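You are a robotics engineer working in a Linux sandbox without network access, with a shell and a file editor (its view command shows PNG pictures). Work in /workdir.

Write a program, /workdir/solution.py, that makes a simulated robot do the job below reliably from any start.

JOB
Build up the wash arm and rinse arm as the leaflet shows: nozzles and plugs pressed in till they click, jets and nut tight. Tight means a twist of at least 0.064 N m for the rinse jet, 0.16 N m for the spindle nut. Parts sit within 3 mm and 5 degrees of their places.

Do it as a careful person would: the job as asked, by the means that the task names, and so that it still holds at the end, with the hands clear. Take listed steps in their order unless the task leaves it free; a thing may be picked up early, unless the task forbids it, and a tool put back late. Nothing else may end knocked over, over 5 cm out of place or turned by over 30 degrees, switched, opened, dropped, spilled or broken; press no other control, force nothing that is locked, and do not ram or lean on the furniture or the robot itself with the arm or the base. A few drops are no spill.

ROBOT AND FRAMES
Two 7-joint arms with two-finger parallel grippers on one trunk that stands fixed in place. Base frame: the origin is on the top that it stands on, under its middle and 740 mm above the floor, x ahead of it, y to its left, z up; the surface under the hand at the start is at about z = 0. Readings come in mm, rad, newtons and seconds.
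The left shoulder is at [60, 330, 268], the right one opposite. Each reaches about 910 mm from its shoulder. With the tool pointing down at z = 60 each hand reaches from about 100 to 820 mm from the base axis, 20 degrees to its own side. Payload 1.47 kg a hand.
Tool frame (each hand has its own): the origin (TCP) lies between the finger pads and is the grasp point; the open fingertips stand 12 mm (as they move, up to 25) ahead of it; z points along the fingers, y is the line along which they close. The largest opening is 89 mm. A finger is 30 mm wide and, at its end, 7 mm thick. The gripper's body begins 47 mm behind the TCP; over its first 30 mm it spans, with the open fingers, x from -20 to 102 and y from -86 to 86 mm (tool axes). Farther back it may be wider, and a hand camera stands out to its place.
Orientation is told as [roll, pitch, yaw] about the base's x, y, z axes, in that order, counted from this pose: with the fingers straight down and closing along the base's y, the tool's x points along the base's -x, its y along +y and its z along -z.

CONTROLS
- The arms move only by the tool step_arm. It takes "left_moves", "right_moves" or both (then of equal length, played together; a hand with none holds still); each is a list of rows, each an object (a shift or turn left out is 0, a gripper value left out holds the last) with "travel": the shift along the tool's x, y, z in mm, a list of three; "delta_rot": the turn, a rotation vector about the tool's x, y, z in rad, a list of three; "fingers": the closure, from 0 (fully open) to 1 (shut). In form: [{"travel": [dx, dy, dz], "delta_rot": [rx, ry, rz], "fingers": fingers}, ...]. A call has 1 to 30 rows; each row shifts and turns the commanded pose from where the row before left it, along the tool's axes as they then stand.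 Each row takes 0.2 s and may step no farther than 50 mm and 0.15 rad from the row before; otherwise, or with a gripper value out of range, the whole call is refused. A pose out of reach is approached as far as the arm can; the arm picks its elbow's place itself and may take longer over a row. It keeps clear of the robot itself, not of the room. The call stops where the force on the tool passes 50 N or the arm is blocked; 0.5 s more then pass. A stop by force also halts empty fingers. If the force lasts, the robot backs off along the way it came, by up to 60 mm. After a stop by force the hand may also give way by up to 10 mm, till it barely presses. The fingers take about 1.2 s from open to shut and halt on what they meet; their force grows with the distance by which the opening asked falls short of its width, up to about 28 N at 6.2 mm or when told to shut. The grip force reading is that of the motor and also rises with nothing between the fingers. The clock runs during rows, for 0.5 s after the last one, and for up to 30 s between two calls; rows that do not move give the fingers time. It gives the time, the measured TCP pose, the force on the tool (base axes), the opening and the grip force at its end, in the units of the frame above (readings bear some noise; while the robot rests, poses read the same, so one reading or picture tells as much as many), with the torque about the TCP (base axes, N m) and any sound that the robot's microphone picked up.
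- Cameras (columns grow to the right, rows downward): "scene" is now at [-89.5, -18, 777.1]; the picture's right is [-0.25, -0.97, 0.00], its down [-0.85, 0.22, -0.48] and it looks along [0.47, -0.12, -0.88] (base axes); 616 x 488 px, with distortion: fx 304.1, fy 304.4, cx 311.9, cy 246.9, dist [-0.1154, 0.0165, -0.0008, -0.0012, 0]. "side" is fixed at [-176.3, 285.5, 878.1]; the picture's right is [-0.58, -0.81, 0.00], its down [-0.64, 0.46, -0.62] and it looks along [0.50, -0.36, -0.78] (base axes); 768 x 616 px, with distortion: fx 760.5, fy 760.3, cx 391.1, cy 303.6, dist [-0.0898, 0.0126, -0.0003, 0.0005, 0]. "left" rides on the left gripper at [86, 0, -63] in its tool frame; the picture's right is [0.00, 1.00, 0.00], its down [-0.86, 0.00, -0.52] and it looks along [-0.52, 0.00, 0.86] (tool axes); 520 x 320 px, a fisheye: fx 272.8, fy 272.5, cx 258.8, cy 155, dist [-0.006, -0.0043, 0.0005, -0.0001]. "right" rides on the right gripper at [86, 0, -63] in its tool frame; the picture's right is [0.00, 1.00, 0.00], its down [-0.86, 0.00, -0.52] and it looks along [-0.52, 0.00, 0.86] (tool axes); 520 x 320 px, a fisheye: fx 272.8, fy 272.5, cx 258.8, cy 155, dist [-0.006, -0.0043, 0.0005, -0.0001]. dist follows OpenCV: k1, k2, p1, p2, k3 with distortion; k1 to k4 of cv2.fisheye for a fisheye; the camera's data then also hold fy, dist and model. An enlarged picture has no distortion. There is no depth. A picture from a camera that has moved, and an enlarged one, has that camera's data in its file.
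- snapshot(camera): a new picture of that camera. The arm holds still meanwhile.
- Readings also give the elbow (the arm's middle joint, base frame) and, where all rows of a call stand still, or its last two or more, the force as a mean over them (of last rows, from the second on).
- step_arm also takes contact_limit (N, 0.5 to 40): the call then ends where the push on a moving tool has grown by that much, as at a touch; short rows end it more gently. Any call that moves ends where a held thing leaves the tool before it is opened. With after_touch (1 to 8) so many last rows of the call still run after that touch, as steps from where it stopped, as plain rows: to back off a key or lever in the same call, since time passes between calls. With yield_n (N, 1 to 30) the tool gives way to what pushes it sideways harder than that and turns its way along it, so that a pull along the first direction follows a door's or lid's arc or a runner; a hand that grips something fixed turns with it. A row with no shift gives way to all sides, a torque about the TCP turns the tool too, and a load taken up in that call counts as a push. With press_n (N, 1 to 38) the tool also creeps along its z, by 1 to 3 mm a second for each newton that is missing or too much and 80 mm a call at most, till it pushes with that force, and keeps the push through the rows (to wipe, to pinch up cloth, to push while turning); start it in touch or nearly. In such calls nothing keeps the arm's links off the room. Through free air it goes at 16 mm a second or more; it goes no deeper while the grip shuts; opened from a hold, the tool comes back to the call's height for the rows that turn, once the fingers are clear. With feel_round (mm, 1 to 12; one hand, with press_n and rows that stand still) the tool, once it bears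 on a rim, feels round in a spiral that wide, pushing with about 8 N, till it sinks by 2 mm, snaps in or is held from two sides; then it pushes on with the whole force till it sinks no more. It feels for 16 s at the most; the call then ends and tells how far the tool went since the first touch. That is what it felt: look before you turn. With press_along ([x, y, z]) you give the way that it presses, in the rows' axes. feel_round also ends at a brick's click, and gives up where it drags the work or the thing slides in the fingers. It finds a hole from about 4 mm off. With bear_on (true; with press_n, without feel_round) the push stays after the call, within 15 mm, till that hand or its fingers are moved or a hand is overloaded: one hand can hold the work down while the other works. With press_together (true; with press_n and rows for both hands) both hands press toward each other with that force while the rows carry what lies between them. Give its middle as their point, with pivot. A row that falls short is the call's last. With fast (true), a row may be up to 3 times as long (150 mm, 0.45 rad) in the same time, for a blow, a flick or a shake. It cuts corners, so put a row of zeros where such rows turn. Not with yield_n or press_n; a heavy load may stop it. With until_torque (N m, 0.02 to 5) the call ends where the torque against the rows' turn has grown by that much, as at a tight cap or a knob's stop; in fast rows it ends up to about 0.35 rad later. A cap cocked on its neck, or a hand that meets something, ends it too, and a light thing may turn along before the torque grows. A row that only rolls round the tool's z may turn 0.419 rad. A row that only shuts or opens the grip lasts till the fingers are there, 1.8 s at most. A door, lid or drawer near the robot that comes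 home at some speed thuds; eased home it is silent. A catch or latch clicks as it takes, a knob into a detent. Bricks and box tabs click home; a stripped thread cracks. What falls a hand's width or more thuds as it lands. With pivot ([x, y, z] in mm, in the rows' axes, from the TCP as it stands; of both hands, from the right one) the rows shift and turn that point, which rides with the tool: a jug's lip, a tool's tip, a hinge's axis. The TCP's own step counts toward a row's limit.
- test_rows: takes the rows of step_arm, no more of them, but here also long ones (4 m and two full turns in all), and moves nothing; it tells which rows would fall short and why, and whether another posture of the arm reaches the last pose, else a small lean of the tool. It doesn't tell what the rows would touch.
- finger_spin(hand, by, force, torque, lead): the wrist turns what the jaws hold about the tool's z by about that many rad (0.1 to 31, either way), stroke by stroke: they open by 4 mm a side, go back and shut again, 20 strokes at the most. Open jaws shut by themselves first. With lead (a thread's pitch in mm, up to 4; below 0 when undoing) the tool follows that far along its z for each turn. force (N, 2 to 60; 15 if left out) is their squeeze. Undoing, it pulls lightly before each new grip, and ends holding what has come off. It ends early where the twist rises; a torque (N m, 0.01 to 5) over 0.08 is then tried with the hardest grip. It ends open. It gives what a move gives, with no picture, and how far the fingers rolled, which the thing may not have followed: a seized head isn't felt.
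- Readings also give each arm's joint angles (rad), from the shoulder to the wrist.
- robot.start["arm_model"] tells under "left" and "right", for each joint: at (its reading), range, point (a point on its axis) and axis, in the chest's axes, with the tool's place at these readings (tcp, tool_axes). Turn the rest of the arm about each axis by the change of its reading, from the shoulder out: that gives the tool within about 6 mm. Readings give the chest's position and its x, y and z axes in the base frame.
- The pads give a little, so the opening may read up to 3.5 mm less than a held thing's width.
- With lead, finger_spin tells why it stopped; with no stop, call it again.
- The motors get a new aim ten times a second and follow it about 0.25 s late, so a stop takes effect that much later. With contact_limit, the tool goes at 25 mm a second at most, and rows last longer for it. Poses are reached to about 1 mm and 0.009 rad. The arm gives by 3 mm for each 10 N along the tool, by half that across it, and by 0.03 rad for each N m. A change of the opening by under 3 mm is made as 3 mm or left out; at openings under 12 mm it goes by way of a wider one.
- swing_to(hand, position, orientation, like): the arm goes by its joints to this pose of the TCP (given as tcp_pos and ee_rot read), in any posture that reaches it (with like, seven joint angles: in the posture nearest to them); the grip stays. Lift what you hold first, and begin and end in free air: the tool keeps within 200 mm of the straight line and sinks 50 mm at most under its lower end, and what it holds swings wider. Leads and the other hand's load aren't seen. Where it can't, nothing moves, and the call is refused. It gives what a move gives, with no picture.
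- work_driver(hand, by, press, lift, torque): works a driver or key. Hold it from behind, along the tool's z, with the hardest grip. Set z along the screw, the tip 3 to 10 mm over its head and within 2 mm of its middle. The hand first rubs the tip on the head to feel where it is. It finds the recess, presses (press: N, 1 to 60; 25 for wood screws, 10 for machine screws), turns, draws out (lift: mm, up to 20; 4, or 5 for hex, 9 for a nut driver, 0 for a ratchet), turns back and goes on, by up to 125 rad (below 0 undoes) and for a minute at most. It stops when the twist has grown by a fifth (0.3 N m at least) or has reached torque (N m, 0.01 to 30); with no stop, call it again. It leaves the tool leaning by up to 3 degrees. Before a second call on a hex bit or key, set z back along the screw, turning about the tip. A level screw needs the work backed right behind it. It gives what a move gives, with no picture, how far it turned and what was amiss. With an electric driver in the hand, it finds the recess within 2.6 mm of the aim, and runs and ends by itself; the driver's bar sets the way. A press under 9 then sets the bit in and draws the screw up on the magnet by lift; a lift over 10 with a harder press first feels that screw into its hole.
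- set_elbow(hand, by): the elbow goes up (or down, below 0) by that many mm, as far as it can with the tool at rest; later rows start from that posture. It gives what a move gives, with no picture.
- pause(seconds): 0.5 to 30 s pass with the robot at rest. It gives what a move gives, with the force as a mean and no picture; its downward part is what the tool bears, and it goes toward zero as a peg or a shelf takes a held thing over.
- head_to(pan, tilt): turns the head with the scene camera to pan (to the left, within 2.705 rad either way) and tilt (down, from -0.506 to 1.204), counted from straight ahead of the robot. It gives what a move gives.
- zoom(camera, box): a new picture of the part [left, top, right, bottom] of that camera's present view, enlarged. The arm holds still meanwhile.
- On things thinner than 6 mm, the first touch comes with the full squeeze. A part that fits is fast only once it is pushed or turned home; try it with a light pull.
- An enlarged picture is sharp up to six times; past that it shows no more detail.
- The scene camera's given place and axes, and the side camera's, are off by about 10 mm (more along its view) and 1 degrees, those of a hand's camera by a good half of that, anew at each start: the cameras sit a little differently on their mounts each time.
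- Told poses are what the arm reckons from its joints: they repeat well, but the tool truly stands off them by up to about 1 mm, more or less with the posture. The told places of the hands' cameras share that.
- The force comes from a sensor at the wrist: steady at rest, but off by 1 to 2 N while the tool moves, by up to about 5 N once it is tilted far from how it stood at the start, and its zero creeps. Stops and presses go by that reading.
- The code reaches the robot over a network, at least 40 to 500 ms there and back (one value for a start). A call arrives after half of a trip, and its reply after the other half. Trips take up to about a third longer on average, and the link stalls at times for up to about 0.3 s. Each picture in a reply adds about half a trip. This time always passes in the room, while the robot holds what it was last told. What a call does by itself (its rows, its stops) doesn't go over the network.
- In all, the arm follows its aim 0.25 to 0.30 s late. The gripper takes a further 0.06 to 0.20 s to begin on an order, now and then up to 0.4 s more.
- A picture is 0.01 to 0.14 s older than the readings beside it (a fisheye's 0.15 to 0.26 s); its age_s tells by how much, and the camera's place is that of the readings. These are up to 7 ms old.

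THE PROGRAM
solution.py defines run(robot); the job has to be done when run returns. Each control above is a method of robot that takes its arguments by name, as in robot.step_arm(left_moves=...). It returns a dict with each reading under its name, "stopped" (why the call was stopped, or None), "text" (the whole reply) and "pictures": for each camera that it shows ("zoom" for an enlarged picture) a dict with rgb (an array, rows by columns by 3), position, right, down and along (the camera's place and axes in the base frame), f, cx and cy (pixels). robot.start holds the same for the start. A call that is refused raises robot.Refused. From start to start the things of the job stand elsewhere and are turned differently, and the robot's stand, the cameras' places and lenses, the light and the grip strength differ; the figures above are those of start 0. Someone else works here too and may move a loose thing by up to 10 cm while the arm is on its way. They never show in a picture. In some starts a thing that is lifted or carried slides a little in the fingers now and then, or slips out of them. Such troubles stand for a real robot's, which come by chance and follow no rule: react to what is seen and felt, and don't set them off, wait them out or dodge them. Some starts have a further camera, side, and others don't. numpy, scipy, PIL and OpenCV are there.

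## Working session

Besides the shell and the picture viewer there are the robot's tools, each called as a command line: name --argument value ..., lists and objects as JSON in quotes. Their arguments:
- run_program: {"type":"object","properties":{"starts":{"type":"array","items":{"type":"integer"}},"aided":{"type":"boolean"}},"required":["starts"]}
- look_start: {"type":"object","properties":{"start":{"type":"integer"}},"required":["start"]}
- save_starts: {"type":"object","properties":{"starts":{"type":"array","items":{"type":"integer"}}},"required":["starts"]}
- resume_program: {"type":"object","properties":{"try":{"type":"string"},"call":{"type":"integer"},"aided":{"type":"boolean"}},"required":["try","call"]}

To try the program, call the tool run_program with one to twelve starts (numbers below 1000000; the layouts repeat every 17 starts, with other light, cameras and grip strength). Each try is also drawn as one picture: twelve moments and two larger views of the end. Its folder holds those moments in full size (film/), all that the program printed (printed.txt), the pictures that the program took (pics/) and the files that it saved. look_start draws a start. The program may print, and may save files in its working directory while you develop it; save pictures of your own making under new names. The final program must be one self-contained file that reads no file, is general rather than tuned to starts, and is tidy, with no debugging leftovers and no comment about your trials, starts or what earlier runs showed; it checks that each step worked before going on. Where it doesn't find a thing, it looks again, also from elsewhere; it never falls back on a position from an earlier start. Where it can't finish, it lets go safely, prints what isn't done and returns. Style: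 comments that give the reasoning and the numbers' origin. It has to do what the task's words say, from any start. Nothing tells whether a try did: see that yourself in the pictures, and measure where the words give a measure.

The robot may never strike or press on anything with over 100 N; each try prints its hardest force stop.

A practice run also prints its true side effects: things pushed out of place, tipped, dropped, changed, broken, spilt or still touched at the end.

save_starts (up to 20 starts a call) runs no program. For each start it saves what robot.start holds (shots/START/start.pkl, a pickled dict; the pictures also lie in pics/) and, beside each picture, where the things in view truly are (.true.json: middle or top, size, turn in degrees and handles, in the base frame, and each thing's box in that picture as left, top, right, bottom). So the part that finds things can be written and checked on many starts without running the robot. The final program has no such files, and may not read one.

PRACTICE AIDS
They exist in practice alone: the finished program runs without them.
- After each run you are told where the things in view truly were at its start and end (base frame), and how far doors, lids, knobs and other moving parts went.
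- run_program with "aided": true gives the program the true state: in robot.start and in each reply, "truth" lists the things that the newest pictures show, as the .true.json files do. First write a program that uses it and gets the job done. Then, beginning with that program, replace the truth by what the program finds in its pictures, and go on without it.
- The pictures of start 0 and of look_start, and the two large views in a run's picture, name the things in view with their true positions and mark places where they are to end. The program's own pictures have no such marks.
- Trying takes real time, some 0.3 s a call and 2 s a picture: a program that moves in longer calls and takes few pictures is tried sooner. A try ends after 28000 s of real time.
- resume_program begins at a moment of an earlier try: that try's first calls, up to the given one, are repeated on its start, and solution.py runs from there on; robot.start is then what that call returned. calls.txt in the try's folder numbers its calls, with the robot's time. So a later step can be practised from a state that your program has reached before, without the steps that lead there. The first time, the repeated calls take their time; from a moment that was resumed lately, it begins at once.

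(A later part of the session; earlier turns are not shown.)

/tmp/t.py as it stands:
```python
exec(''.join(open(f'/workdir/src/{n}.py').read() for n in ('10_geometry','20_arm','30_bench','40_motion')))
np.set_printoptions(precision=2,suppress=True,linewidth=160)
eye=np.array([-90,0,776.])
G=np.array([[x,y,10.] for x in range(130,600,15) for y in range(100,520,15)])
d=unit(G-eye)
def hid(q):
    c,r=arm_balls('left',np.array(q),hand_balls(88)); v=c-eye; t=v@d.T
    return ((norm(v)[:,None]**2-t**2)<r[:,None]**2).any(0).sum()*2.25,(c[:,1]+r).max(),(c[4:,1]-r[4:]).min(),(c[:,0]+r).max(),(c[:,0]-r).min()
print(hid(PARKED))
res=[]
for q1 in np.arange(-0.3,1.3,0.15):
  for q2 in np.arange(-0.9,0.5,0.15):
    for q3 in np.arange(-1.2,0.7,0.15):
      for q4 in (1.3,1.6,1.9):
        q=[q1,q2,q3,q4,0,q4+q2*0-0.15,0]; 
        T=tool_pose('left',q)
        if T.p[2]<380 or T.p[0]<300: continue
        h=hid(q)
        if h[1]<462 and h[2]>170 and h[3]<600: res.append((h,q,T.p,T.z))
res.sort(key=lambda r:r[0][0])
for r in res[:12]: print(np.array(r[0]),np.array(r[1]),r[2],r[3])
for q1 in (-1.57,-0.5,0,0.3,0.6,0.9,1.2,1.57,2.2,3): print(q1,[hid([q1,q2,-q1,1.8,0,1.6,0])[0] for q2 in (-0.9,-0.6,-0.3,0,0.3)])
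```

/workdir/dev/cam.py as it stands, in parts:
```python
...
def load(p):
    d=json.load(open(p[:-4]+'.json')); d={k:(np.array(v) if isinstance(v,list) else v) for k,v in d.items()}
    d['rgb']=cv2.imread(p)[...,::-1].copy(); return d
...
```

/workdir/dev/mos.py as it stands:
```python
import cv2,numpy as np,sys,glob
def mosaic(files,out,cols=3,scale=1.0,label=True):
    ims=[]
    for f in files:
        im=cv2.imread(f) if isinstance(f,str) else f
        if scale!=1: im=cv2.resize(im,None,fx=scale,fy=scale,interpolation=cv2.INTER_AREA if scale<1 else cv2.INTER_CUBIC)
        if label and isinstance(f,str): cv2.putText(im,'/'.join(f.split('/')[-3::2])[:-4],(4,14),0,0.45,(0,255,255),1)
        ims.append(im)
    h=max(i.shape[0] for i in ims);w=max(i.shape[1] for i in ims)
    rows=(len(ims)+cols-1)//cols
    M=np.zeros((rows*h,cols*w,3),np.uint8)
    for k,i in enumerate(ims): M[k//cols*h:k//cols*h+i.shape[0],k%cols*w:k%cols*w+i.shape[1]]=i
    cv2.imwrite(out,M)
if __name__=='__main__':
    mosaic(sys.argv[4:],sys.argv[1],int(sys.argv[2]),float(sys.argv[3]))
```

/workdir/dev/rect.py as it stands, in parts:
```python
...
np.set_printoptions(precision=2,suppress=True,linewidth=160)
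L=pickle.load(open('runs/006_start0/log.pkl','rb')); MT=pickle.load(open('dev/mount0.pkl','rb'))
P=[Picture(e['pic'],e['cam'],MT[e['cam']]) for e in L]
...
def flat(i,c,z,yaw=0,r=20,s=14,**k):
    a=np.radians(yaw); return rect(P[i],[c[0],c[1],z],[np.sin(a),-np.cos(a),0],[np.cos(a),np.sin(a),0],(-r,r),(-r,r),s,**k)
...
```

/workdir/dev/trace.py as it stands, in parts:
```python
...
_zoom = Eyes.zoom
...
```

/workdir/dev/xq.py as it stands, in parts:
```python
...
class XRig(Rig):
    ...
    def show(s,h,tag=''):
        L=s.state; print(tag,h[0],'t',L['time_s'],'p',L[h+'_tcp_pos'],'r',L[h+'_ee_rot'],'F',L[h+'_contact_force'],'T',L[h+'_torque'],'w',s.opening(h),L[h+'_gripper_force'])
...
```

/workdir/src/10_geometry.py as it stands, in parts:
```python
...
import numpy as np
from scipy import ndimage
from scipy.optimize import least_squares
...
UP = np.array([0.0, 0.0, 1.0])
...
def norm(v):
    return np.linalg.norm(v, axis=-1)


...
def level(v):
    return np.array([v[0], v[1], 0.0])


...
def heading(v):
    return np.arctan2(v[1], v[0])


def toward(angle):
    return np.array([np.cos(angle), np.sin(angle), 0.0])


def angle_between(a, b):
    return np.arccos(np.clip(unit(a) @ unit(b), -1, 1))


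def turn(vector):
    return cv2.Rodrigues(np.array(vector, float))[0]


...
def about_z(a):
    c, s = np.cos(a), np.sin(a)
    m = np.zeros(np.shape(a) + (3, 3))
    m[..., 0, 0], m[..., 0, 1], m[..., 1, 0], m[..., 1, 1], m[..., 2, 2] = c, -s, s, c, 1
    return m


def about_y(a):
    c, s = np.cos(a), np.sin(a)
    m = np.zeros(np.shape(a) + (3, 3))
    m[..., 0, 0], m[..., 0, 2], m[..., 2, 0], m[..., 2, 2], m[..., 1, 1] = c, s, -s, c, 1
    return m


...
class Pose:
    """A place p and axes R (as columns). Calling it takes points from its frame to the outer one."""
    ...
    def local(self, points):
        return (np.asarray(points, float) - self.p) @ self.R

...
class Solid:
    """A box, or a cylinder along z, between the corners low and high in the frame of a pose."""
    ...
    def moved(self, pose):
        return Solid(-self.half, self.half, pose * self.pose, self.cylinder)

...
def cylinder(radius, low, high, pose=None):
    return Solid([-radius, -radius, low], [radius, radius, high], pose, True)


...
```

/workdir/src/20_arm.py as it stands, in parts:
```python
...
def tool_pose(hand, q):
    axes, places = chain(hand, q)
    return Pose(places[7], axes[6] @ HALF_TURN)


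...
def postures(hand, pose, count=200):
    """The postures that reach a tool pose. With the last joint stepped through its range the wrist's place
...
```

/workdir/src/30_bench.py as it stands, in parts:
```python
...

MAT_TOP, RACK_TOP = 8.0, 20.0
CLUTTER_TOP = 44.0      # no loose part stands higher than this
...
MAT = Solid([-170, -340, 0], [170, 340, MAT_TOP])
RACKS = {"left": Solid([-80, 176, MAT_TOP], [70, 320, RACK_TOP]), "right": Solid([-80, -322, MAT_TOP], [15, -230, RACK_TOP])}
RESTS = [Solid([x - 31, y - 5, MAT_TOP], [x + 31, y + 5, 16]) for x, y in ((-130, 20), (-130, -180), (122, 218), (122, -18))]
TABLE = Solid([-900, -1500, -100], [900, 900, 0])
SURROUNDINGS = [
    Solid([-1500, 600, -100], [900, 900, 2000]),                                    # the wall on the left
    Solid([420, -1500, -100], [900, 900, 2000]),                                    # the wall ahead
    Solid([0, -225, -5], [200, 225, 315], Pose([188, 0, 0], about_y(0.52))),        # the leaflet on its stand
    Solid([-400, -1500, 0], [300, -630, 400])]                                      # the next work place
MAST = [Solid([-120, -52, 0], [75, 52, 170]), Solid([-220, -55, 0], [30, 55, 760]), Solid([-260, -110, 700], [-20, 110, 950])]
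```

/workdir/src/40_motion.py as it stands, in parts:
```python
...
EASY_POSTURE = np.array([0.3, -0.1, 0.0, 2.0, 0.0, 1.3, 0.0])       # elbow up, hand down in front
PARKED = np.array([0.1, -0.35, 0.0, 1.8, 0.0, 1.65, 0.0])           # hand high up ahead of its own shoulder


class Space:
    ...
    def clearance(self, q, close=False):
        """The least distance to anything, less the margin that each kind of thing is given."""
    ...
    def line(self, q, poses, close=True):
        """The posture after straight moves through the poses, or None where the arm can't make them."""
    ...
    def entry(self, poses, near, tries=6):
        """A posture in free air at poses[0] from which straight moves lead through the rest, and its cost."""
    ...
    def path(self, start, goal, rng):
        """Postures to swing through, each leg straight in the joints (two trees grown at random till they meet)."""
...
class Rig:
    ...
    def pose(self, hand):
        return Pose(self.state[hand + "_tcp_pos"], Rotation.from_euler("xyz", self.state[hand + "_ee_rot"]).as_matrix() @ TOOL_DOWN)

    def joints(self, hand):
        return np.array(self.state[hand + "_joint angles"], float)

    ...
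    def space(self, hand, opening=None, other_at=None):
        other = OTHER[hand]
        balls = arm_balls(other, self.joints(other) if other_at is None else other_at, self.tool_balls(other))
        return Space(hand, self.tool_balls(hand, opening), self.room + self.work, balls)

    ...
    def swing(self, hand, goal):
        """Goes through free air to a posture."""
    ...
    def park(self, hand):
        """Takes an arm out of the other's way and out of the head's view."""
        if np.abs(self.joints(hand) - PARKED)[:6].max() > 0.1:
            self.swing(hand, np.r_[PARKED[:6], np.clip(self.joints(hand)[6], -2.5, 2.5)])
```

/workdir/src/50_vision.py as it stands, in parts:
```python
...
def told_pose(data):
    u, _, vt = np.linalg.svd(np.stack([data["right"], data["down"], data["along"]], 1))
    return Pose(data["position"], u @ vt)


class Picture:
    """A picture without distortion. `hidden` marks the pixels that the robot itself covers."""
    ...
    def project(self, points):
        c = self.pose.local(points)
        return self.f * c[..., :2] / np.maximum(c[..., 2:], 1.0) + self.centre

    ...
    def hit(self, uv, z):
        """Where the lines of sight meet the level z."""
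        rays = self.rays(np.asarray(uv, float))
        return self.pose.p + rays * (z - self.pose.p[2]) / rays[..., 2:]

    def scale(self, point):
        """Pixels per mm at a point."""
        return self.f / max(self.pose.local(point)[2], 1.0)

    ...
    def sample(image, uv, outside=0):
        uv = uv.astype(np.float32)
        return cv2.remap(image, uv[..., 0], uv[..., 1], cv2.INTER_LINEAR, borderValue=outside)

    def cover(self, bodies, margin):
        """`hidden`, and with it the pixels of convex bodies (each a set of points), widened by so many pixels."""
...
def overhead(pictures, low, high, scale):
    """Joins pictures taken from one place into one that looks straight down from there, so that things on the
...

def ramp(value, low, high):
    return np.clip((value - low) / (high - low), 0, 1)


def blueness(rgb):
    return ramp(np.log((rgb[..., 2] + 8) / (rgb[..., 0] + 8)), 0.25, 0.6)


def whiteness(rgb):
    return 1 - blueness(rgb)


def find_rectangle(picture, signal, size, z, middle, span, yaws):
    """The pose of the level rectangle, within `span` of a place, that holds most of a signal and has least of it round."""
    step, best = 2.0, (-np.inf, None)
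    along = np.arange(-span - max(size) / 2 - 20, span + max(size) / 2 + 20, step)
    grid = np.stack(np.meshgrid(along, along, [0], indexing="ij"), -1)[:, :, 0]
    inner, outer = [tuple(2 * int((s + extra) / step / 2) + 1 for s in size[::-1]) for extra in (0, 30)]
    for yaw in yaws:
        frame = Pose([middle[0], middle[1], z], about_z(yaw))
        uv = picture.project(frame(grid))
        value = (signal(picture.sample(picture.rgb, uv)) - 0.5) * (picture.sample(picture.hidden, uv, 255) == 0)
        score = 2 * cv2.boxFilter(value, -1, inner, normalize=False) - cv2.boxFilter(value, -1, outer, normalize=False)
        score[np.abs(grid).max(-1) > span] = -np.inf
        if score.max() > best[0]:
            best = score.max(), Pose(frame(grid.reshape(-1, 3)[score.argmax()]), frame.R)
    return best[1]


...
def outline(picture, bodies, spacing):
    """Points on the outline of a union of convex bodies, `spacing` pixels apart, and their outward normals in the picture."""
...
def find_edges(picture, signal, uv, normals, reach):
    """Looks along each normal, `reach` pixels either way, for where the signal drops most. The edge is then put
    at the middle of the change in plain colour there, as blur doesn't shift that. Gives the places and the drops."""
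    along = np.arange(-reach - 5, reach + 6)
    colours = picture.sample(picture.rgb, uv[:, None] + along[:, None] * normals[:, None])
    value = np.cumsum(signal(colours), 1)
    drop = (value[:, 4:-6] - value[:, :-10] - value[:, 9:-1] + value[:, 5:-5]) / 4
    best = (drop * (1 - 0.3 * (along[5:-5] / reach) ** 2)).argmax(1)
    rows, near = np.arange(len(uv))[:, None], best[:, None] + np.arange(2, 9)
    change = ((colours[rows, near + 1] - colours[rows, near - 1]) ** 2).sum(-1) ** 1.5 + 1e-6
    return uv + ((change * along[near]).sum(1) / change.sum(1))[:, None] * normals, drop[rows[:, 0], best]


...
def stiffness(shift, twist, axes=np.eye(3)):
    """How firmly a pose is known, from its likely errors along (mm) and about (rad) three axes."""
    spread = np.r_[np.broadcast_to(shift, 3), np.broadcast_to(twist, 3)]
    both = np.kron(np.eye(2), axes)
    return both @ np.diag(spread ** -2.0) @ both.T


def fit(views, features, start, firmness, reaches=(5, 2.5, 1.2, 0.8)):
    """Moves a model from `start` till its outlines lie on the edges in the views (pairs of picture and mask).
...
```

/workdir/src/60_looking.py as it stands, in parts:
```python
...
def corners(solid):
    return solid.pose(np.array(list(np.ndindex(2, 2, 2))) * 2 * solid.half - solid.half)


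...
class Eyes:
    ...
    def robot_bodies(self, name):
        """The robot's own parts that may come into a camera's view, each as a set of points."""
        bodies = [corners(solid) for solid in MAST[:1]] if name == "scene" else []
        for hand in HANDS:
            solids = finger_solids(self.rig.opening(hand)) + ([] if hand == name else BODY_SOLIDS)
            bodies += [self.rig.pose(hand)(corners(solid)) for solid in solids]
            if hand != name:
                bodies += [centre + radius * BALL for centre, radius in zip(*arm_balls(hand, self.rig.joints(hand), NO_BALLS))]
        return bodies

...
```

```bash
cd /workdir && sed -i '/^print(hid(PARKED))/,$d' /tmp/t.py && cat >> /tmp/t.py <<'E'
for q in ([0.6,-0.2,-0.6,1.8,0,1.65,0],[0.65,-0.1,-0.65,1.7,0,1.62,0],[0.7,-0.15,-0.65,1.75,-0.08,1.62,0],[0.7,-0.15,-0.55,1.75,-0.08,1.62,0],[0.8,-0.15,-0.7,1.75,-0.08,1.62,0]):
    T=tool_pose('left',q); print(q,np.array(hid(q)),T.p,T.z)
E
python3 /tmp/t.py
```

```text
[0.6, -0.2, -0.6, 1.8, 0, 1.65, 0] [108.   498.85 207.85 580.03 -52.85] [450.39 337.36 365.56] [-0.14 -0.11 -0.98]
[0.65, -0.1, -0.65, 1.7, 0, 1.62, 0] [108.   483.68 210.33 612.79 -48.26] [486.24 335.23 371.43] [-0.1  -0.06 -0.99]
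[0.7, -0.15, -0.65, 1.75, -0.08, 1.62, 0] [112.5  491.44 212.99 600.52 -54.06] [473.44 336.19 367.17] [-0.11 -0.   -0.99]
[0.7, -0.15, -0.55, 1.75, -0.08, 1.62, 0] [112.5  485.48 196.08 596.36 -54.06] [471.   294.24 370.97] [-0.1   0.02 -0.99]
[0.8, -0.15, -0.7, 1.75, -0.08, 1.62, 0] [114.75 491.68 218.48 600.8  -60.4 ] [473.73 315.81 365.09] [-0.11 -0.   -0.99]
```

```bash
cd /workdir && python3 - <<'E'
p='/workdir/src/40_motion.py'; s=open(p).read()
s=s.replace('''PARKED = np.array([0.1, -0.35, 0.0, 1.8, 0.0, 1.65, 0.0])           # hand high up ahead of its own shoulder
''','''# The hand high up ahead of its own shoulder. The first of these hides least from the head, the last needs least room.
PARKING = np.array([[q, -0.25, 0.05 - q, 1.75, 0.0, 1.55, 0.0] for q in (0.55, 0.3, 0.1, -0.1, -0.3)])
''')
s=s[:s.index("        if np.abs(self.joints(hand) - PARKED)")]+'''        postures = PARKING + np.eye(7)[6] * np.clip(self.joints(hand)[6], -2.5, 2.5)
        goal = postures[np.minimum(self.space(hand).clearance(postures), 1).argmax()]
        if np.abs(self.joints(hand) - goal).max() > 0.1:
            self.swing(hand, goal)
'''
open(p,'w').write(s)
E
cat > dev/off.py <<'E'
# offline helpers: exec(open('/workdir/dev/off.py').read())
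import glob,pickle,sys,time,json
sys.path.insert(0,'/workdir/dev')
from mos import mosaic
exec(''.join(open(f).read() for f in sorted(glob.glob('/workdir/src/*.py'))))
np.set_printoptions(precision=2,suppress=True,linewidth=170)
class Log:
    def __init__(s,run):
        s.dir=glob.glob(f'/workdir/runs/{run}')[0]; s.L=pickle.load(open(s.dir+'/log.pkl','rb'))
        s.files=sorted(glob.glob(s.dir+'/pics/*_zoom.png'),key=lambda f:int(f.split('/')[-1].split('_')[0]))[-len(s.L):]
        s.bench=Pose(*s.L[-1]['bench'])
    def __getitem__(s,i):
        e=s.L[i]; raw=cv2.imread(s.files[i])[...,::-1]
        p=Picture(cv2.GaussianBlur(raw.astype(np.float32),(0,0),0.9)/e['white'].astype(np.float32),Pose(*e['pose']),e['f'],e['centre'])
        p.hidden=cv2.imdecode(e['hidden'],0); p.meta=e; p.index=i; return p
    def pano(s,k=1):
        i=[j for j,e in enumerate(s.L) if e['name']=='scene'][1+6*k:7+6*k]
        return overhead([s[j] for j in i],s.bench.p+[-280,-630,0],s.bench.p+[260,620,0],1.4)
def bgr(p,gain=1.0): return (p.rgb[...,::-1]*gain).clip(0,255).astype(np.uint8).copy()
def truth(start): return json.load(open(f'/workdir/shots/{start%17}/pics/000_scene.true.json'))['things']
E
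cat > /tmp/t.py <<'E'
exec(open('/workdir/dev/off.py').read())
L=Log('023_start1'); p=L.pano(); cv2.imwrite('/tmp/a.png',bgr(p,1.3))
for t in truth(1):
    uv=p.project(np.array(t['centre'])); r=int(t['size'][1]*0.45*1.4); u,v=uv.astype(int)
    c=p.rgb[v-r:v+r,u-r:u+r].reshape(-1,3); print(t['name'],np.percentile(c,[25,50,75],axis=0).round().ravel())
E
python3 /tmp/t.py
```

```text
arm manifold [ 50.  75. 100. 120. 118. 117. 134. 131. 127.]
seal ring [ 27.  53.  54.  36.  69.  58.  39. 110.  73.]
thrust washer [208. 207. 208. 210. 210. 211. 213. 213. 213.]
wash arm [ 50.  62.  84. 133. 130. 126. 137. 135. 130.]
bearing bush [26. 30. 35. 36. 37. 39. 38. 38. 40.]
spacer sleeve [ 97.  75.  17. 204. 171.  28. 242. 203.  34.]
rinse arm [  5.   6.   9. 201. 199. 200. 211. 209. 211.]
top washer [106.  46.  28. 212.  99.  31. 222. 102.  35.]
wash nozzle [ 27.  60. 129.  31.  68. 145.  34.  72. 152.]
wash nozzle [0. 0. 0. 0. 0. 0. 0. 0. 0.]
wash nozzle [ 25.  52. 111.  29.  59. 123.  32.  62. 130.]
wash nozzle [ 23.  48.  96.  32.  64. 134.  42.  76. 156.]
wash nozzle [ 28.  61. 125.  32.  66. 135.  39.  72. 145.]
wash nozzle [  0.   0.   0.   0.   0.   0.  25.  59. 128.]
end plug [112.  18.  16. 147.  31.  25. 150.  33.  28.]
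end plug [ 78.  19.  16. 117.  27.  22. 121.  28.  24.]
```

View /tmp/a.png

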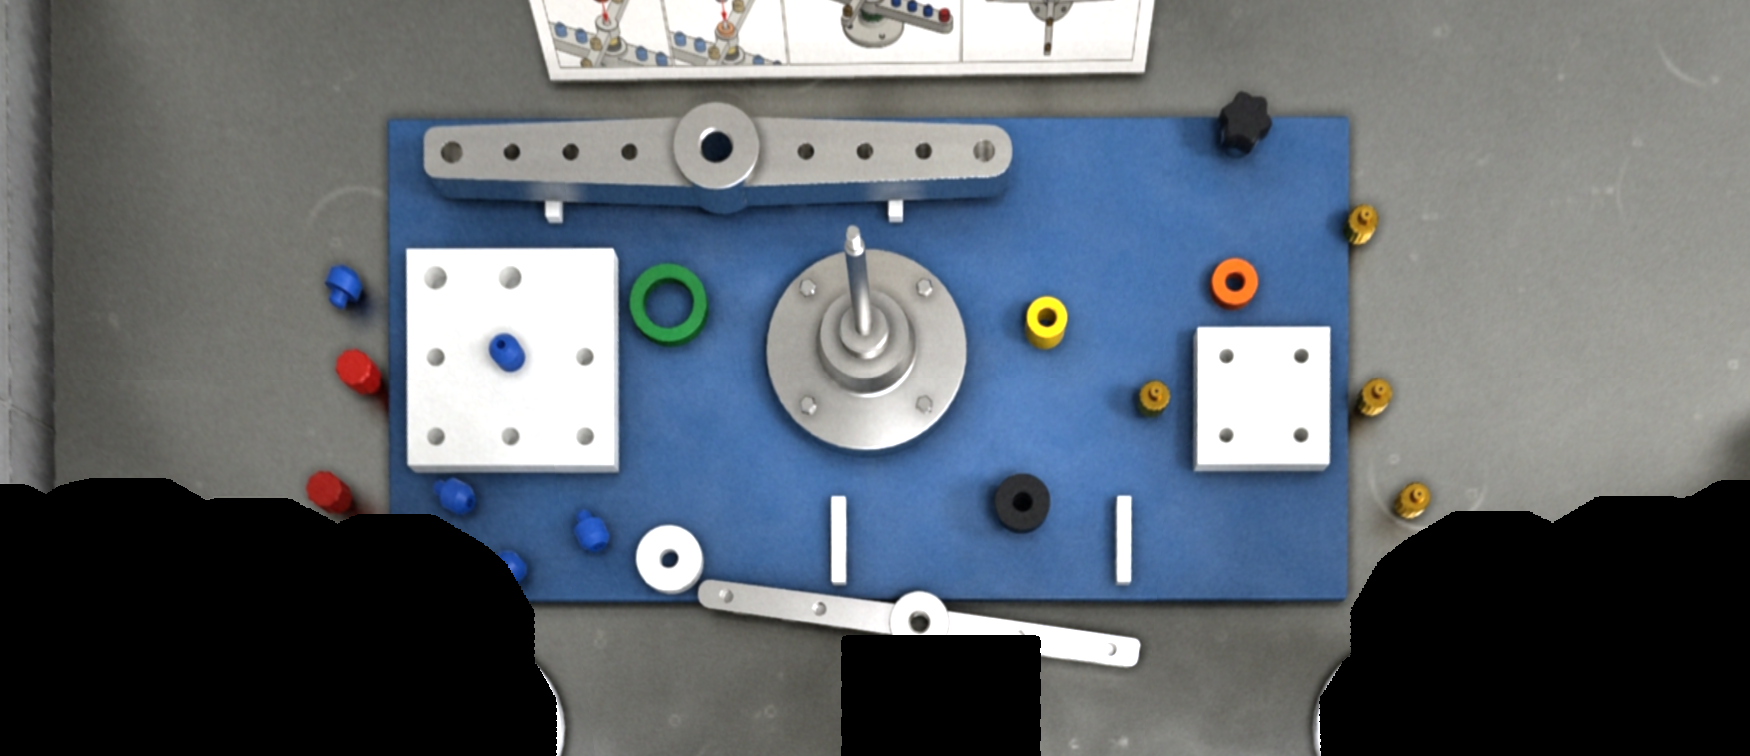

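```bash
cd /workdir && cat > /tmp/t.py <<'E'
exec(open('/workdir/dev/off.py').read())
L=Log('023_start1')
def rect(p,pose,rx,ry,s,grid=10,gain=1.3):
    a=np.arange(rx[0]*s,rx[1]*s)/s;b=np.arange(ry[1]*s,ry[0]*s,-1)/s
    X=pose(np.stack([*np.meshgrid(a,b),np.zeros((len(b),len(a)))],-1))
    im=(p.sample(p.rgb,p.project(X))[...,::-1]*gain).clip(0,255).astype(np.uint8).copy(); ov=im.copy()
    for v in range(-400,400,grid):
        if rx[0]<v<rx[1]: u=int((v-rx[0])*s); cv2.line(ov,(u,0),(u,9999),(0,255,255)); cv2.putText(im,str(v),(u+1,12),0,.35,(0,255,255))
        if ry[0]<v<ry[1]: u=int((ry[1]-v)*s); cv2.line(ov,(0,u),(9999,u),(0,255,255)); cv2.putText(im,str(v),(1,u-2),0,.35,(0,255,255))
    return cv2.addWeighted(im,.8,ov,.2,0)
p=L.pano()
a=rect(p,Pose([445,150,36],about_z(-np.pi/2)),(-10,210),(-35,35),4)
b=rect(p,Pose([132,13,22],about_z(np.radians(83))),(-10,210),(-35,35),4)
c=rect(p,Pose([320,50,16]),(-110,110),(-75,75),4)
d=rect(L[14],Pose([0,0,170],about_z(-np.pi/2)),(-110,110),(-40,110),4)
ims=[np.vstack([a,b]),c,d]
P=pickle.load(open('runs/006_start0/log.pkl','rb')); M=pickle.load(open('dev/mount0.pkl','rb'))
e=P[26]; m=M[e['cam']]; q=Picture(e['pic']['rgb'].astype(np.float32),told_pose(e['pic'])*Pose(m[:3],turn(m[3:])),e['pic']['f'],[e['pic']['cx'],e['pic']['cy']])
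ims.append(rect(q,Pose([497,-343,32]),(-26,26),(-26,26),11,5,3))
mosaic(ims,'/tmp/a.png',2)
E
python3 /tmp/t.py
```

```text
(no output)
```

View /tmp/a.png

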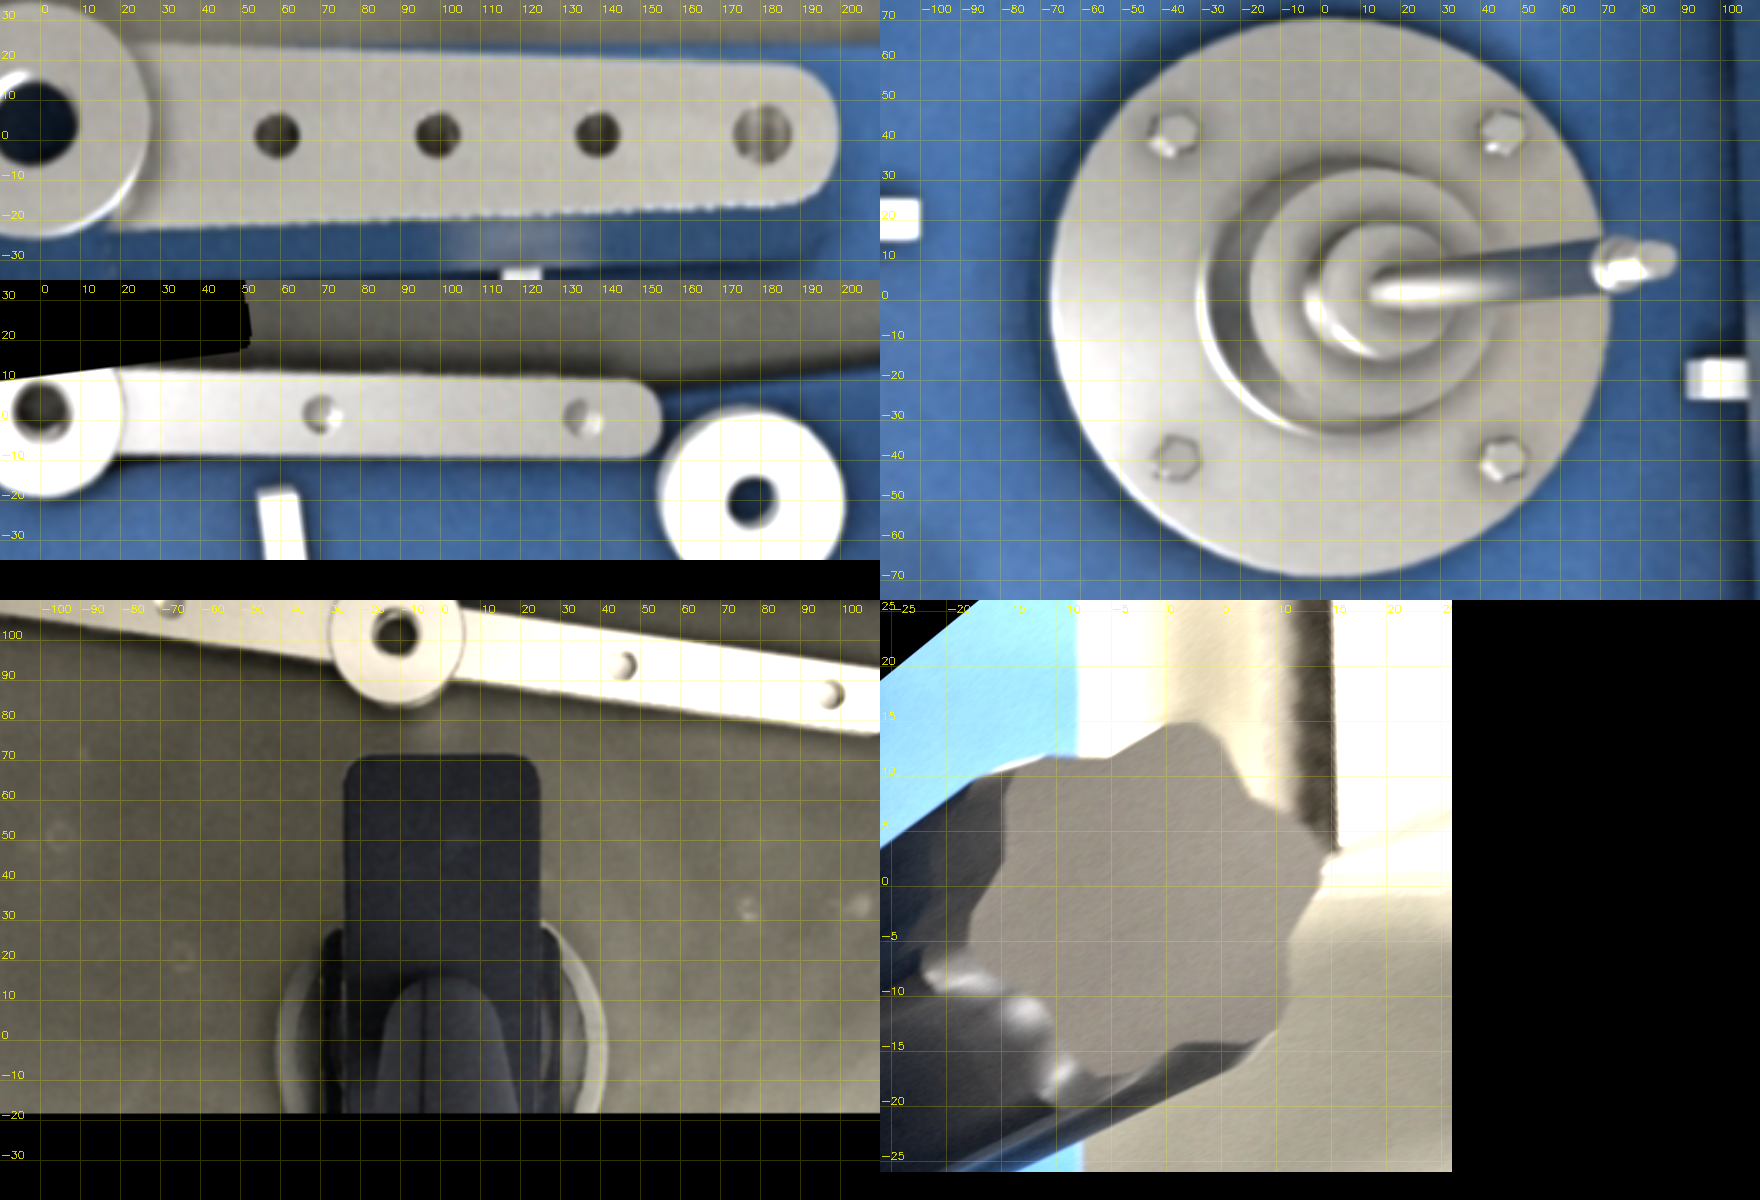

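```bash
cd /workdir && cat > src/35_parts.py <<'E'


# ---------------------------------------------------------------- the parts

def ramp(value, low, high):
    return np.clip((value - low) / (high - low), 0, 1)


def ratio(rgb, a, b):
    """The log ratio of two channels: it hardly changes between light and shade. The 8 calms the grain in the dark."""
    return np.log((rgb[..., a] + 8) / (rgb[..., b] + 8))


# How like a colour each pixel is, from 0 to 1, in pictures balanced so that the racks' white is 200.
def bluish(rgb):        # the mat
    return ramp(ratio(rgb, 2, 0), 0.25, 0.6)


def not_bluish(rgb):
    return 1 - bluish(rgb)


def blue(rgb):          # blue over green is 0.4 for the mat and 0.7 for a nozzle
    return ramp(ratio(rgb, 2, 1), 0.47, 0.62)


def red(rgb):           # red over green is 0.2 to 0.4 for yellow and brass, 0.7 for orange and 1.3 for red
    return ramp(ratio(rgb, 0, 1), 0.45, 0.8) * ramp(ratio(rgb, 1, 2), 0.6, 0.35)


def orange(rgb):
    return ramp(ratio(rgb, 0, 1), 0.45, 0.6) * ramp(ratio(rgb, 1, 2), 0.35, 0.6)


def golden(rgb):
    return ramp(ratio(rgb, 0, 1), 0.62, 0.5) * ramp(ratio(rgb, 0, 2), 0.35, 0.8)


def green(rgb):
    return ramp(ratio(rgb, 1, 0), 0.3, 0.6) * ramp(ratio(rgb, 1, 2), 0.0, 0.2)


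def black(rgb):
    return ramp(rgb.max(-1), 72, 50) * ramp(np.abs(ratio(rgb, 2, 0)), 0.55, 0.3)


def white(rgb):
    return ramp(rgb.min(-1), 110, 150)


def lathe(profile, at=(0, 0, 0), count=36):
    """Points on a body of revolution, from pairs of radius and height."""
    angles = np.linspace(0, 2 * np.pi, count, endpoint=False)
    return np.concatenate([np.c_[r * np.cos(angles), r * np.sin(angles), np.full(count, h)] for r, h in profile]) + at


def slab(quarter, *heights):
    """Points on a prism, from a quarter of its outline."""
    return np.array([[i * x, j * y, h] for x, y in quarter for i in (1, -1) for j in (1, -1) for h in heights], float)


class Kind:
    """One kind of part. Its frame has z up along its axis when it is fitted, and the origin in the middle of the
    band that the fingers take it by. Heights are given from its lower end; `bodies` are convex sets of points."""

    def __init__(self, name, count, colour, band, width, bodies, bore=0.0, holes=(), face=None):
        self.name, self.count, self.colour, self.width, self.bore = name, count, colour, width, bore
        self.middle, self.band = np.mean(band), (band[1] - band[0]) / 2
        self.bodies = [(body if isinstance(body, np.ndarray) else lathe(body)) - UP * self.middle for body in bodies]
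        self.points = np.concatenate(self.bodies)
        self.top, self.radius = self.points[:, 2].max(), norm(self.points).max()
        self.solids = [Solid(b.min(0), b.max(0)) if holes and i == 0 else cylinder(norm(b[:, :2]).max(), b[:, 2].min(), b[:, 2].max())
                       for i, b in enumerate(self.bodies)]
        self.holes = [np.array([s * x, 0, self.bodies[0][:, 2].max()]) for x, _ in holes for s in (1, -1)]
        rims = [lathe([(bore / 2, self.top)])] if bore else []
        if holes:       # polished steel: the sides mirror what is round them, so only the top faces' edges are sure
            faces = [b[b[:, 2] > b[:, 2].max() - 0.1] for b in self.bodies]
            rims += [lathe([(d / 2, 0)], self.holes[2 * i + k]) for i, (_, d) in enumerate(holes) for k in (0, 1)]
            self.features = [([faces[0]], None, 4), ([faces[1]], None, 2), (rims, None, 1.5)]
        elif colour is white:
            self.features = [(self.bodies, None, 1.5), (rims, None, 1.5)]
        else:
            self.features = [(self.bodies, colour, 1.0)]


def washer(name, colour, outer, bore, height):
    return Kind(name, 1, colour, (0, height), outer, [[(outer / 2, 0), (outer / 2, height)]], bore)


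# All sizes in mm, measured in enlarged pictures of calibrated cameras and by gripping.
SEAL = washer("seal ring", green, 54, 34.5, 8)
THRUST = washer("thrust washer", white, 46, 13, 8)
SPACER = washer("spacer sleeve", golden, 28, 13, 16)
TOP_WASHER = washer("top washer", orange, 32, 13, 8)
BUSH = Kind("bearing bush", 1, black, (22, 31), 38, [[(19, 22), (19, 31)], [(9, 0), (10, 1), (10, 22)]], 13)
NOZZLE = Kind("wash nozzle", 6, blue, (10, 21.5), 20.8, [[(10.4, 10), (10.4, 21.5), (6, 26)], [(3.6, 0), (5.1, 1.5), (5.1, 10)]])
PLUG = Kind("end plug", 2, red, (10, 25), 25, [[(12.3, 10), (12.3, 24.5), (11, 26)], [(5.5, 0), (7, 1.5), (7, 10)]])
JET = Kind("rinse jet", 4, golden, (8.5, 21), 21, [[(10.3, 8.5), (10.3, 21)], [(3, 0), (4, 2.5), (4, 8.5)], [(4.5, 21), (3.6, 25)]])
NUT = Kind("spindle nut", 1, black, (10, 24), 35.7,
           [slab([(12.1, 7), (16.6, 2.4), (17, 0)], 10, 24) @ about_z(k * np.pi / 3) for k in range(3)] + [[(11.5, 0), (11.5, 10)]])
NUT.features = [(NUT.bodies[:3], black, 1.0)]       # its steel collar mirrors the mat
WASH_ARM = Kind("wash arm", 1, None, (0, 26), 58,
                [slab([(0, 24), (184, 17.6), (191, 15), (196, 9), (198, 0)], 0, 20), [(29, 0), (29, 26)]], 21,
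                holes=((60, 11), (100, 11), (140, 11), (180, 14.6)))
RINSE_ARM = Kind("rinse arm", 1, None, (0, 18), 42,
                 [slab([(0, 11.2), (144, 9.6), (149, 8), (152, 4.5), (153, 0)], 1, 17), [(21, 0), (21, 18)]], 13,
                 holes=((70, 9), (135, 9)))
ARMS = (WASH_ARM, RINSE_ARM)
SMALL_KINDS = (SEAL, THRUST, SPACER, TOP_WASHER, BUSH, NOZZLE, PLUG, JET, NUT)

# The manifold's origin is on the table under its axis, so its heights are those of the base frame.
MANIFOLD = Kind("manifold", 1, None, (0, 0), 140, [[(70, 8), (70, 16)], [(31, 16), (31, 39)], [(16.5, 39), (16.5, 48)],
                                                   [(6, 48), (6, 131)], [(4, 131), (4, 146)]])
BOLTS = [lathe([(5.5, 20)], 58 * toward(np.pi / 4 + k * np.pi / 2)) for k in range(4)]
MANIFOLD.features = [([lathe([(70, 16)], count=90)], None, 3), ([lathe([(31, 39)], count=60)], None, 2), (BOLTS, None, 2)]


class Part:
    """A part where it was last seen or put. `close` tells that a hand's camera has measured it there."""

    def __init__(self, kind, pose, share=1.0, close=False):
        self.kind, self.pose, self.share, self.close = kind, pose, share, close

    def bodies(self):
        return [self.pose(body) for body in self.kind.bodies]

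    def solids(self):
        return [solid.moved(self.pose) for solid in self.kind.solids]

    def tilt(self):
        return np.degrees(angle_between(self.pose.z, UP))

    def __repr__(self):  #DEV
        return f"{self.kind.name.split()[-1] if self.kind in (NOZZLE, PLUG, JET, NUT, BUSH) else self.kind.name.split()[0]}{np.round(self.pose.p, 1)} t{self.tilt():.0f} a{np.degrees(heading(self.pose.z if self.tilt() > 30 and self.tilt() < 150 else self.pose.x)):.0f} s{self.share:.2f}{'' if self.close else '?'}"  #DEV
E
python3 - <<'E'
p='/workdir/src/50_vision.py'; s=open(p).read()
a=s.index('def ramp('); b=s.index('def find_rectangle')
s=s[:a]+s[b:]
s=s.replace('''    """Looks along each normal, `reach` pixels either way, for where the signal drops most. The edge is then put
    at the middle of the change in plain colour there, as blur doesn't shift that. Gives the places and the drops."""''',
'''    """Looks along each normal, `reach` pixels either way, for where the signal drops most, or with no signal for
    the sharpest change of any sort. The edge is then put at the middle of the change in plain colour there, as
    blur doesn't shift that. Gives the places and the drops."""''')
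s=s.replace('''    value = np.cumsum(signal(colours), 1)
    drop = (value[:, 4:-6] - value[:, :-10] - value[:, 9:-1] + value[:, 5:-5]) / 4
''','''    value = np.cumsum(signal(colours) if signal else np.sqrt(colours), 1)
    drop = (value[:, 4:-6] - value[:, :-10] - value[:, 9:-1] + value[:, 5:-5]) / 4
    if not signal:
        drop = norm(drop) / 6       # a step of a sixth in brightness then counts as a clear edge
''')
s+='''

# ---------------------------------------------------------------- recognising parts

def peaks(score, least, apart):
    """The pixels where a score is highest within a distance, the highest first."""
    rows, columns = np.nonzero((score > least) & (score == ndimage.maximum_filter(score, 1 + 2 * int(apart * 0.7))))
    kept = []
    for k in np.argsort(-score[rows, columns]):
        uv = np.array([columns[k], rows[k]], float)
        if all(norm(uv - other) > apart for other in kept):
            kept.append(uv)
    return kept


def blobs(flat, kind):
    """Lines of sight to the patches of a kind's colour and size in an overhead picture."""
    radius = min(kind.width / 2, 25) * flat.f / (flat.pose.p[2] - 20)
    reach = int(radius * 1.5) + 1
    distance = np.hypot(*np.mgrid[-reach:reach + 1, -reach:reach + 1]) / radius
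    inside = ramp(distance, 1.05, 0.8) * (distance > 0.9 * kind.bore / kind.width)
    around = (distance > 1.15) & (distance < 1.5)
    template = (inside / inside.sum() - 0.6 * around / around.sum()).astype(np.float32)
    score = cv2.filter2D(kind.colour(flat.rgb) * (flat.hidden == 0), -1, template, borderType=cv2.BORDER_CONSTANT)
    return peaks(score, 0.33, 1.3 * radius)


def search_outline(flat, kind, z, yaws):
    """The likeliest level poses of a steel part, whose origin lies at about the height z, by matching the
    directions of its edges all over an overhead picture. Directions are doubled, so that the sign doesn't count."""
    shade = np.sqrt(flat.rgb)
    field = ((cv2.Sobel(shade, -1, 1, 0) + 1j * cv2.Sobel(shade, -1, 0, 1)) ** 2).sum(-1)
    field *= ramp(np.sqrt(np.abs(field)), 1, 5) / (np.abs(field) + 1e-6) * (cv2.dilate(flat.hidden, np.ones((5, 5))) == 0)
    size = [fft.next_fast_len(n + 120) for n in field.shape]
    spectrum = fft.fft2(ndimage.gaussian_filter(field, 1.0).astype(np.complex64), size)
    middle, found = flat.hit(np.zeros(2), z), []
    for yaw in yaws:
        template, pose = np.zeros(size, np.complex64), Pose(middle, about_z(yaw))
        for bodies, _, _ in kind.features:
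            points, normals = outline(flat, [pose(body) for body in bodies], 1.0)
            u, v = flat.project(points).round().astype(int).T
            template[v, u] = (normals @ [1, 1j]) ** 2
        score = fft.ifft2(spectrum * fft.fft2(template).conj()).real[:field.shape[0], :field.shape[1]]
        v, u = np.unravel_index(score.argmax(), score.shape)
        found.append((score[v, u] / np.abs(template).sum(), Pose(flat.hit([u, v], z), pose.R)))
    return [pose for _, pose in sorted(found, key=lambda entry: -entry[0])[:5]]


def rest_on(kind, axes, place, floor):
    """The pose in which a part with these axes touches the level `floor`."""
    return Pose([place[0], place[1], floor - (kind.points @ axes[2]).min()], axes)


def lying_tilt(kind):
    """A part lies on the side of its head; only the bush tips on to its stem, by atan(9 / 22)."""
    return np.radians(68 if kind is BUSH else 90)


def attitudes(kind):
    """The ways in which a part may lie."""
    upright = [about_z(k * np.pi / 9) for k in range(3 if kind is NUT else 1)]
    if len(kind.bodies) == 1:
        return upright + [about_z(k * np.pi / 4) @ about_y(np.pi / 2) for k in range(4 if kind is SPACER else 0)]
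    return (upright + [about_y(np.pi) @ axes for axes in upright]
            + [about_z(k * np.pi / 6) @ about_y(lying_tilt(kind)) for k in range(12)])


def recognise(views, kind, sight, floor):
    """The best fit of a kind of part on a line of sight (a picture and a pixel), resting on about the level `floor`.
    One view can't tell height from distance, so there the part is kept on that level."""
    single, tried = len(views) == 1, []
    for axes in attitudes(kind):
        height = rest_on(kind, axes, np.zeros(2), floor).p[2]
        start = Pose(sight[0].hit(sight[1], (height + floor + kind.middle) / 2 if kind is BUSH else height)[:2].tolist() + [height], axes)
        firmness = stiffness([5, 5, 0.3], [0.03, 0.03, 0.2]) if single else stiffness([4, 4, 3], 0.15)
        pose, share, _ = fit(views, kind.features, start, firmness, (6, 3, 1.5))
        tried.append((share, pose))
    tried.sort(key=lambda entry: -entry[0])
    if single:
        return Part(kind, tried[0][1], tried[0][0])
    refined = [fit(views, kind.features, pose, stiffness(4, 0.3), (2, 1.2, 0.8, 0.8))[:2] for _, pose in tried[:3]]
    return Part(kind, *max(refined, key=lambda entry: entry[1]), close=True)
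'''
open(p,'w').write(s)
p='/workdir/src/10_geometry.py'; s=open(p).read()
s=s.replace('from scipy import ndimage','from scipy import fft, ndimage'); open(p,'w').write(s)
p='/workdir/src/60_looking.py'; s=open(p).read()
s=s.replace('blueness','bluish').replace('whiteness','not_bluish')
s=s.replace("[corners(solid) for solid in MAST[:1]] if","[corners(MAST_FOOT)] if")
open(p,'w').write(s)
p='/workdir/src/30_bench.py'; s=open(p).read()
s+='MAST_FOOT = Solid([-120, -32, 0], [72, 32, 170])        # as far as it hides the table from the head\n'
open(p,'w').write(s)
E
cat > src/65_scene.py <<'E'


# ---------------------------------------------------------------- what is where

class Scene:
    """Keeps track of the manifold, of what is built on it and of the loose parts."""

    def __init__(self, rig, eyes):
        self.rig, self.eyes = rig, eyes
        self.manifold, self.built, self.loose = None, [], []
        self.fixtures = [solid.moved(eyes.bench) for solid in (*RACKS.values(), *RESTS, MAT, TABLE)]

    def floor(self, point):
        """The height of what a part at this place would rest on."""
        for solid in self.fixtures:
            if (np.abs(solid.pose.local(point)) < solid.half)[:2].all():
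                return solid.pose.p[2] + solid.half[2]
        return 0.0

    def standing(self):
        return ([self.manifold] if self.manifold else []) + self.built

    def missing(self, kind):
        return kind.count - sum(part.kind is kind for part in self.loose + self.built)

    def off_limits(self, picture):
        """Hides the leaflet, whose drawings show the same parts, and the next work place."""
        picture.hidden = picture.cover([corners(solid.moved(self.eyes.bench)) for solid in SURROUNDINGS[2:]], 0)

    def find_steel(self, picture, flat, kind):
        z, yaws = (0.0, np.arange(0, 90, 10)) if kind is MANIFOLD else (kind.middle + 12, np.arange(0, 180, 2))
        firmness = stiffness([8, 8, 0.1], [0.001, 0.001, 0.3]) if kind is MANIFOLD else stiffness([8, 8, 6], [0.04, 0.04, 0.1])
        fits = [fit([(picture, picture.hidden)], kind.features, start, firmness, (6, 4, 2.5, 1.5))[:2]
                for start in search_outline(flat, kind, z, np.radians(yaws))]
        return Part(kind, *max(fits, key=lambda entry: entry[1]))

    def find_small(self, views, flat, kinds):
        """All parts of some kinds that the views show. The first view gives the patches of colour to try."""
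        picture, found = views[0][0], []
        for kind in kinds:
            for uv in blobs(flat, kind):
                floor = next(z for z in (RACK_TOP, MAT_TOP, 0.0) if self.floor(flat.hit(uv, z + 10)) >= z)
                floors = [floor] + ([SOCKET_FLOOR] if floor == RACK_TOP else [])
                found += [recognise(views, kind, (flat, uv), z) for z in floors]
        kept = []
        for part in sorted(found, key=lambda p: -p.share):
            if part.share > 0.45 and all(norm(level(part.pose.p - p.pose.p)) > 0.3 * (part.kind.width + p.kind.width) for p in kept):
                kept.append(part)
        return kept

    def read(self, picture, low, high):
        """The parts in a picture from above."""
        self.off_limits(picture)
        steel = []
        for kind in (MANIFOLD, *ARMS):
            if not any(part.kind is kind for part in self.standing()):
                picture.hidden = picture.cover([body for part in self.standing() + steel for body in part.bodies()], 1)
                steel.append(self.find_steel(picture, overhead([picture], low, high, 0.55), kind))
        picture.hidden = picture.cover([body for part in self.standing() + steel for body in part.bodies()], 1)
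        return steel + self.find_small([(picture, picture.hidden)], overhead([picture], low, high, 0.7), SMALL_KINDS)
E
sed -i 's/^MAT_TOP, RACK_TOP = 8.0, 20.0/MAT_TOP, RACK_TOP, SOCKET_FLOOR = 8.0, 20.0, 10.0       # a part in a rack'"'"'s hole sits with its lower end at the last/' src/30_bench.py
cat >> dev/off.py <<'E'
class Stub: pass
def draw(p,parts,gain=1.3,im=None,text=True):
    im=bgr(p,gain) if im is None else im
    for a in parts:
        for bodies,_,_ in a.kind.features:
            X,n=outline(p,[a.pose(b) for b in bodies],2.5)
            for u,v in p.project(X).round().astype(int):
                if 0<=u<im.shape[1] and 0<=v<im.shape[0]: im[v,u]=(255,0,255)
        u,v=p.project(a.pose.p).astype(int)
        if text: cv2.putText(im,f'{a.kind.name.split()[-1][:3]} {a.tilt():.0f} {a.share:.2f}',(u-25,v-int(min(a.kind.radius,25)*p.scale(a.pose.p))-2),0,0.4,(0,255,255),1)
    return im
def scene_of(L):
    e=Stub(); e.bench=L.bench; return Scene(None,e)
E
cat > /tmp/t.py <<'E'
exec(open('/workdir/dev/off.py').read())
L=Log('023_start1'); p=L.pano(); S=scene_of(L); t=time.time()
R=S.read(p,L.bench.p+[-280,-630,0],L.bench.p+[260,620,0]); print(time.time()-t)
for r in R: print(r)
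cv2.imwrite('/tmp/a.png',draw(p,R))
E
python3 /tmp/t.py
```

```text
3.275956392288208
manifold[317.2  43.3   0. ] t0 a82 s0.22?
wash[444.5 150.2  31.1] t1 a90 s0.85?
rinse[128.2  13.2  17.9] t1 a82 s0.76?
nozzle[317.7 300.4  20.2] t180 a-179 s1.00?
nozzle[218.7 336.   18.4] t90 a-118 s0.96?
nozzle[168.5 300.2  18.4] t90 a-56 s0.95?
plug[221.5 425.6  17.5] t0 a-8 s0.95?
jet[ 289.8 -304.8   14.7] t0 a13 s0.93?
spacer[340.9 -74.7  16. ] t0 a8 s0.90?
nozzle[192.7 241.9  18.4] t90 a-154 s0.88?
seal[355.5 189.5  12. ] t0 a-2 s0.85?
plug[305.5 405.   17.5] t0 a5 s0.84?
bush[207.1 -56.4  34.5] t1 a1 s0.83?
jet[ 216.7 -330.8   14.7] t0 a5 s0.83?
jet[ 409.9 -295.5   14.7] t0 a10 s0.77?
nozzle[370.8 419.   10.4] t90 a-23 s0.70?
thrust[176.6 189.   12. ] t0 a5 s0.70?
nut[ 482. -214.   15.] t179 a-168 s0.66?
top[ 371.1 -207.5   12. ] t1 a-2 s0.59?
jet[ 285.7 -149.2   18.2] t180 a-175 s0.56?
```

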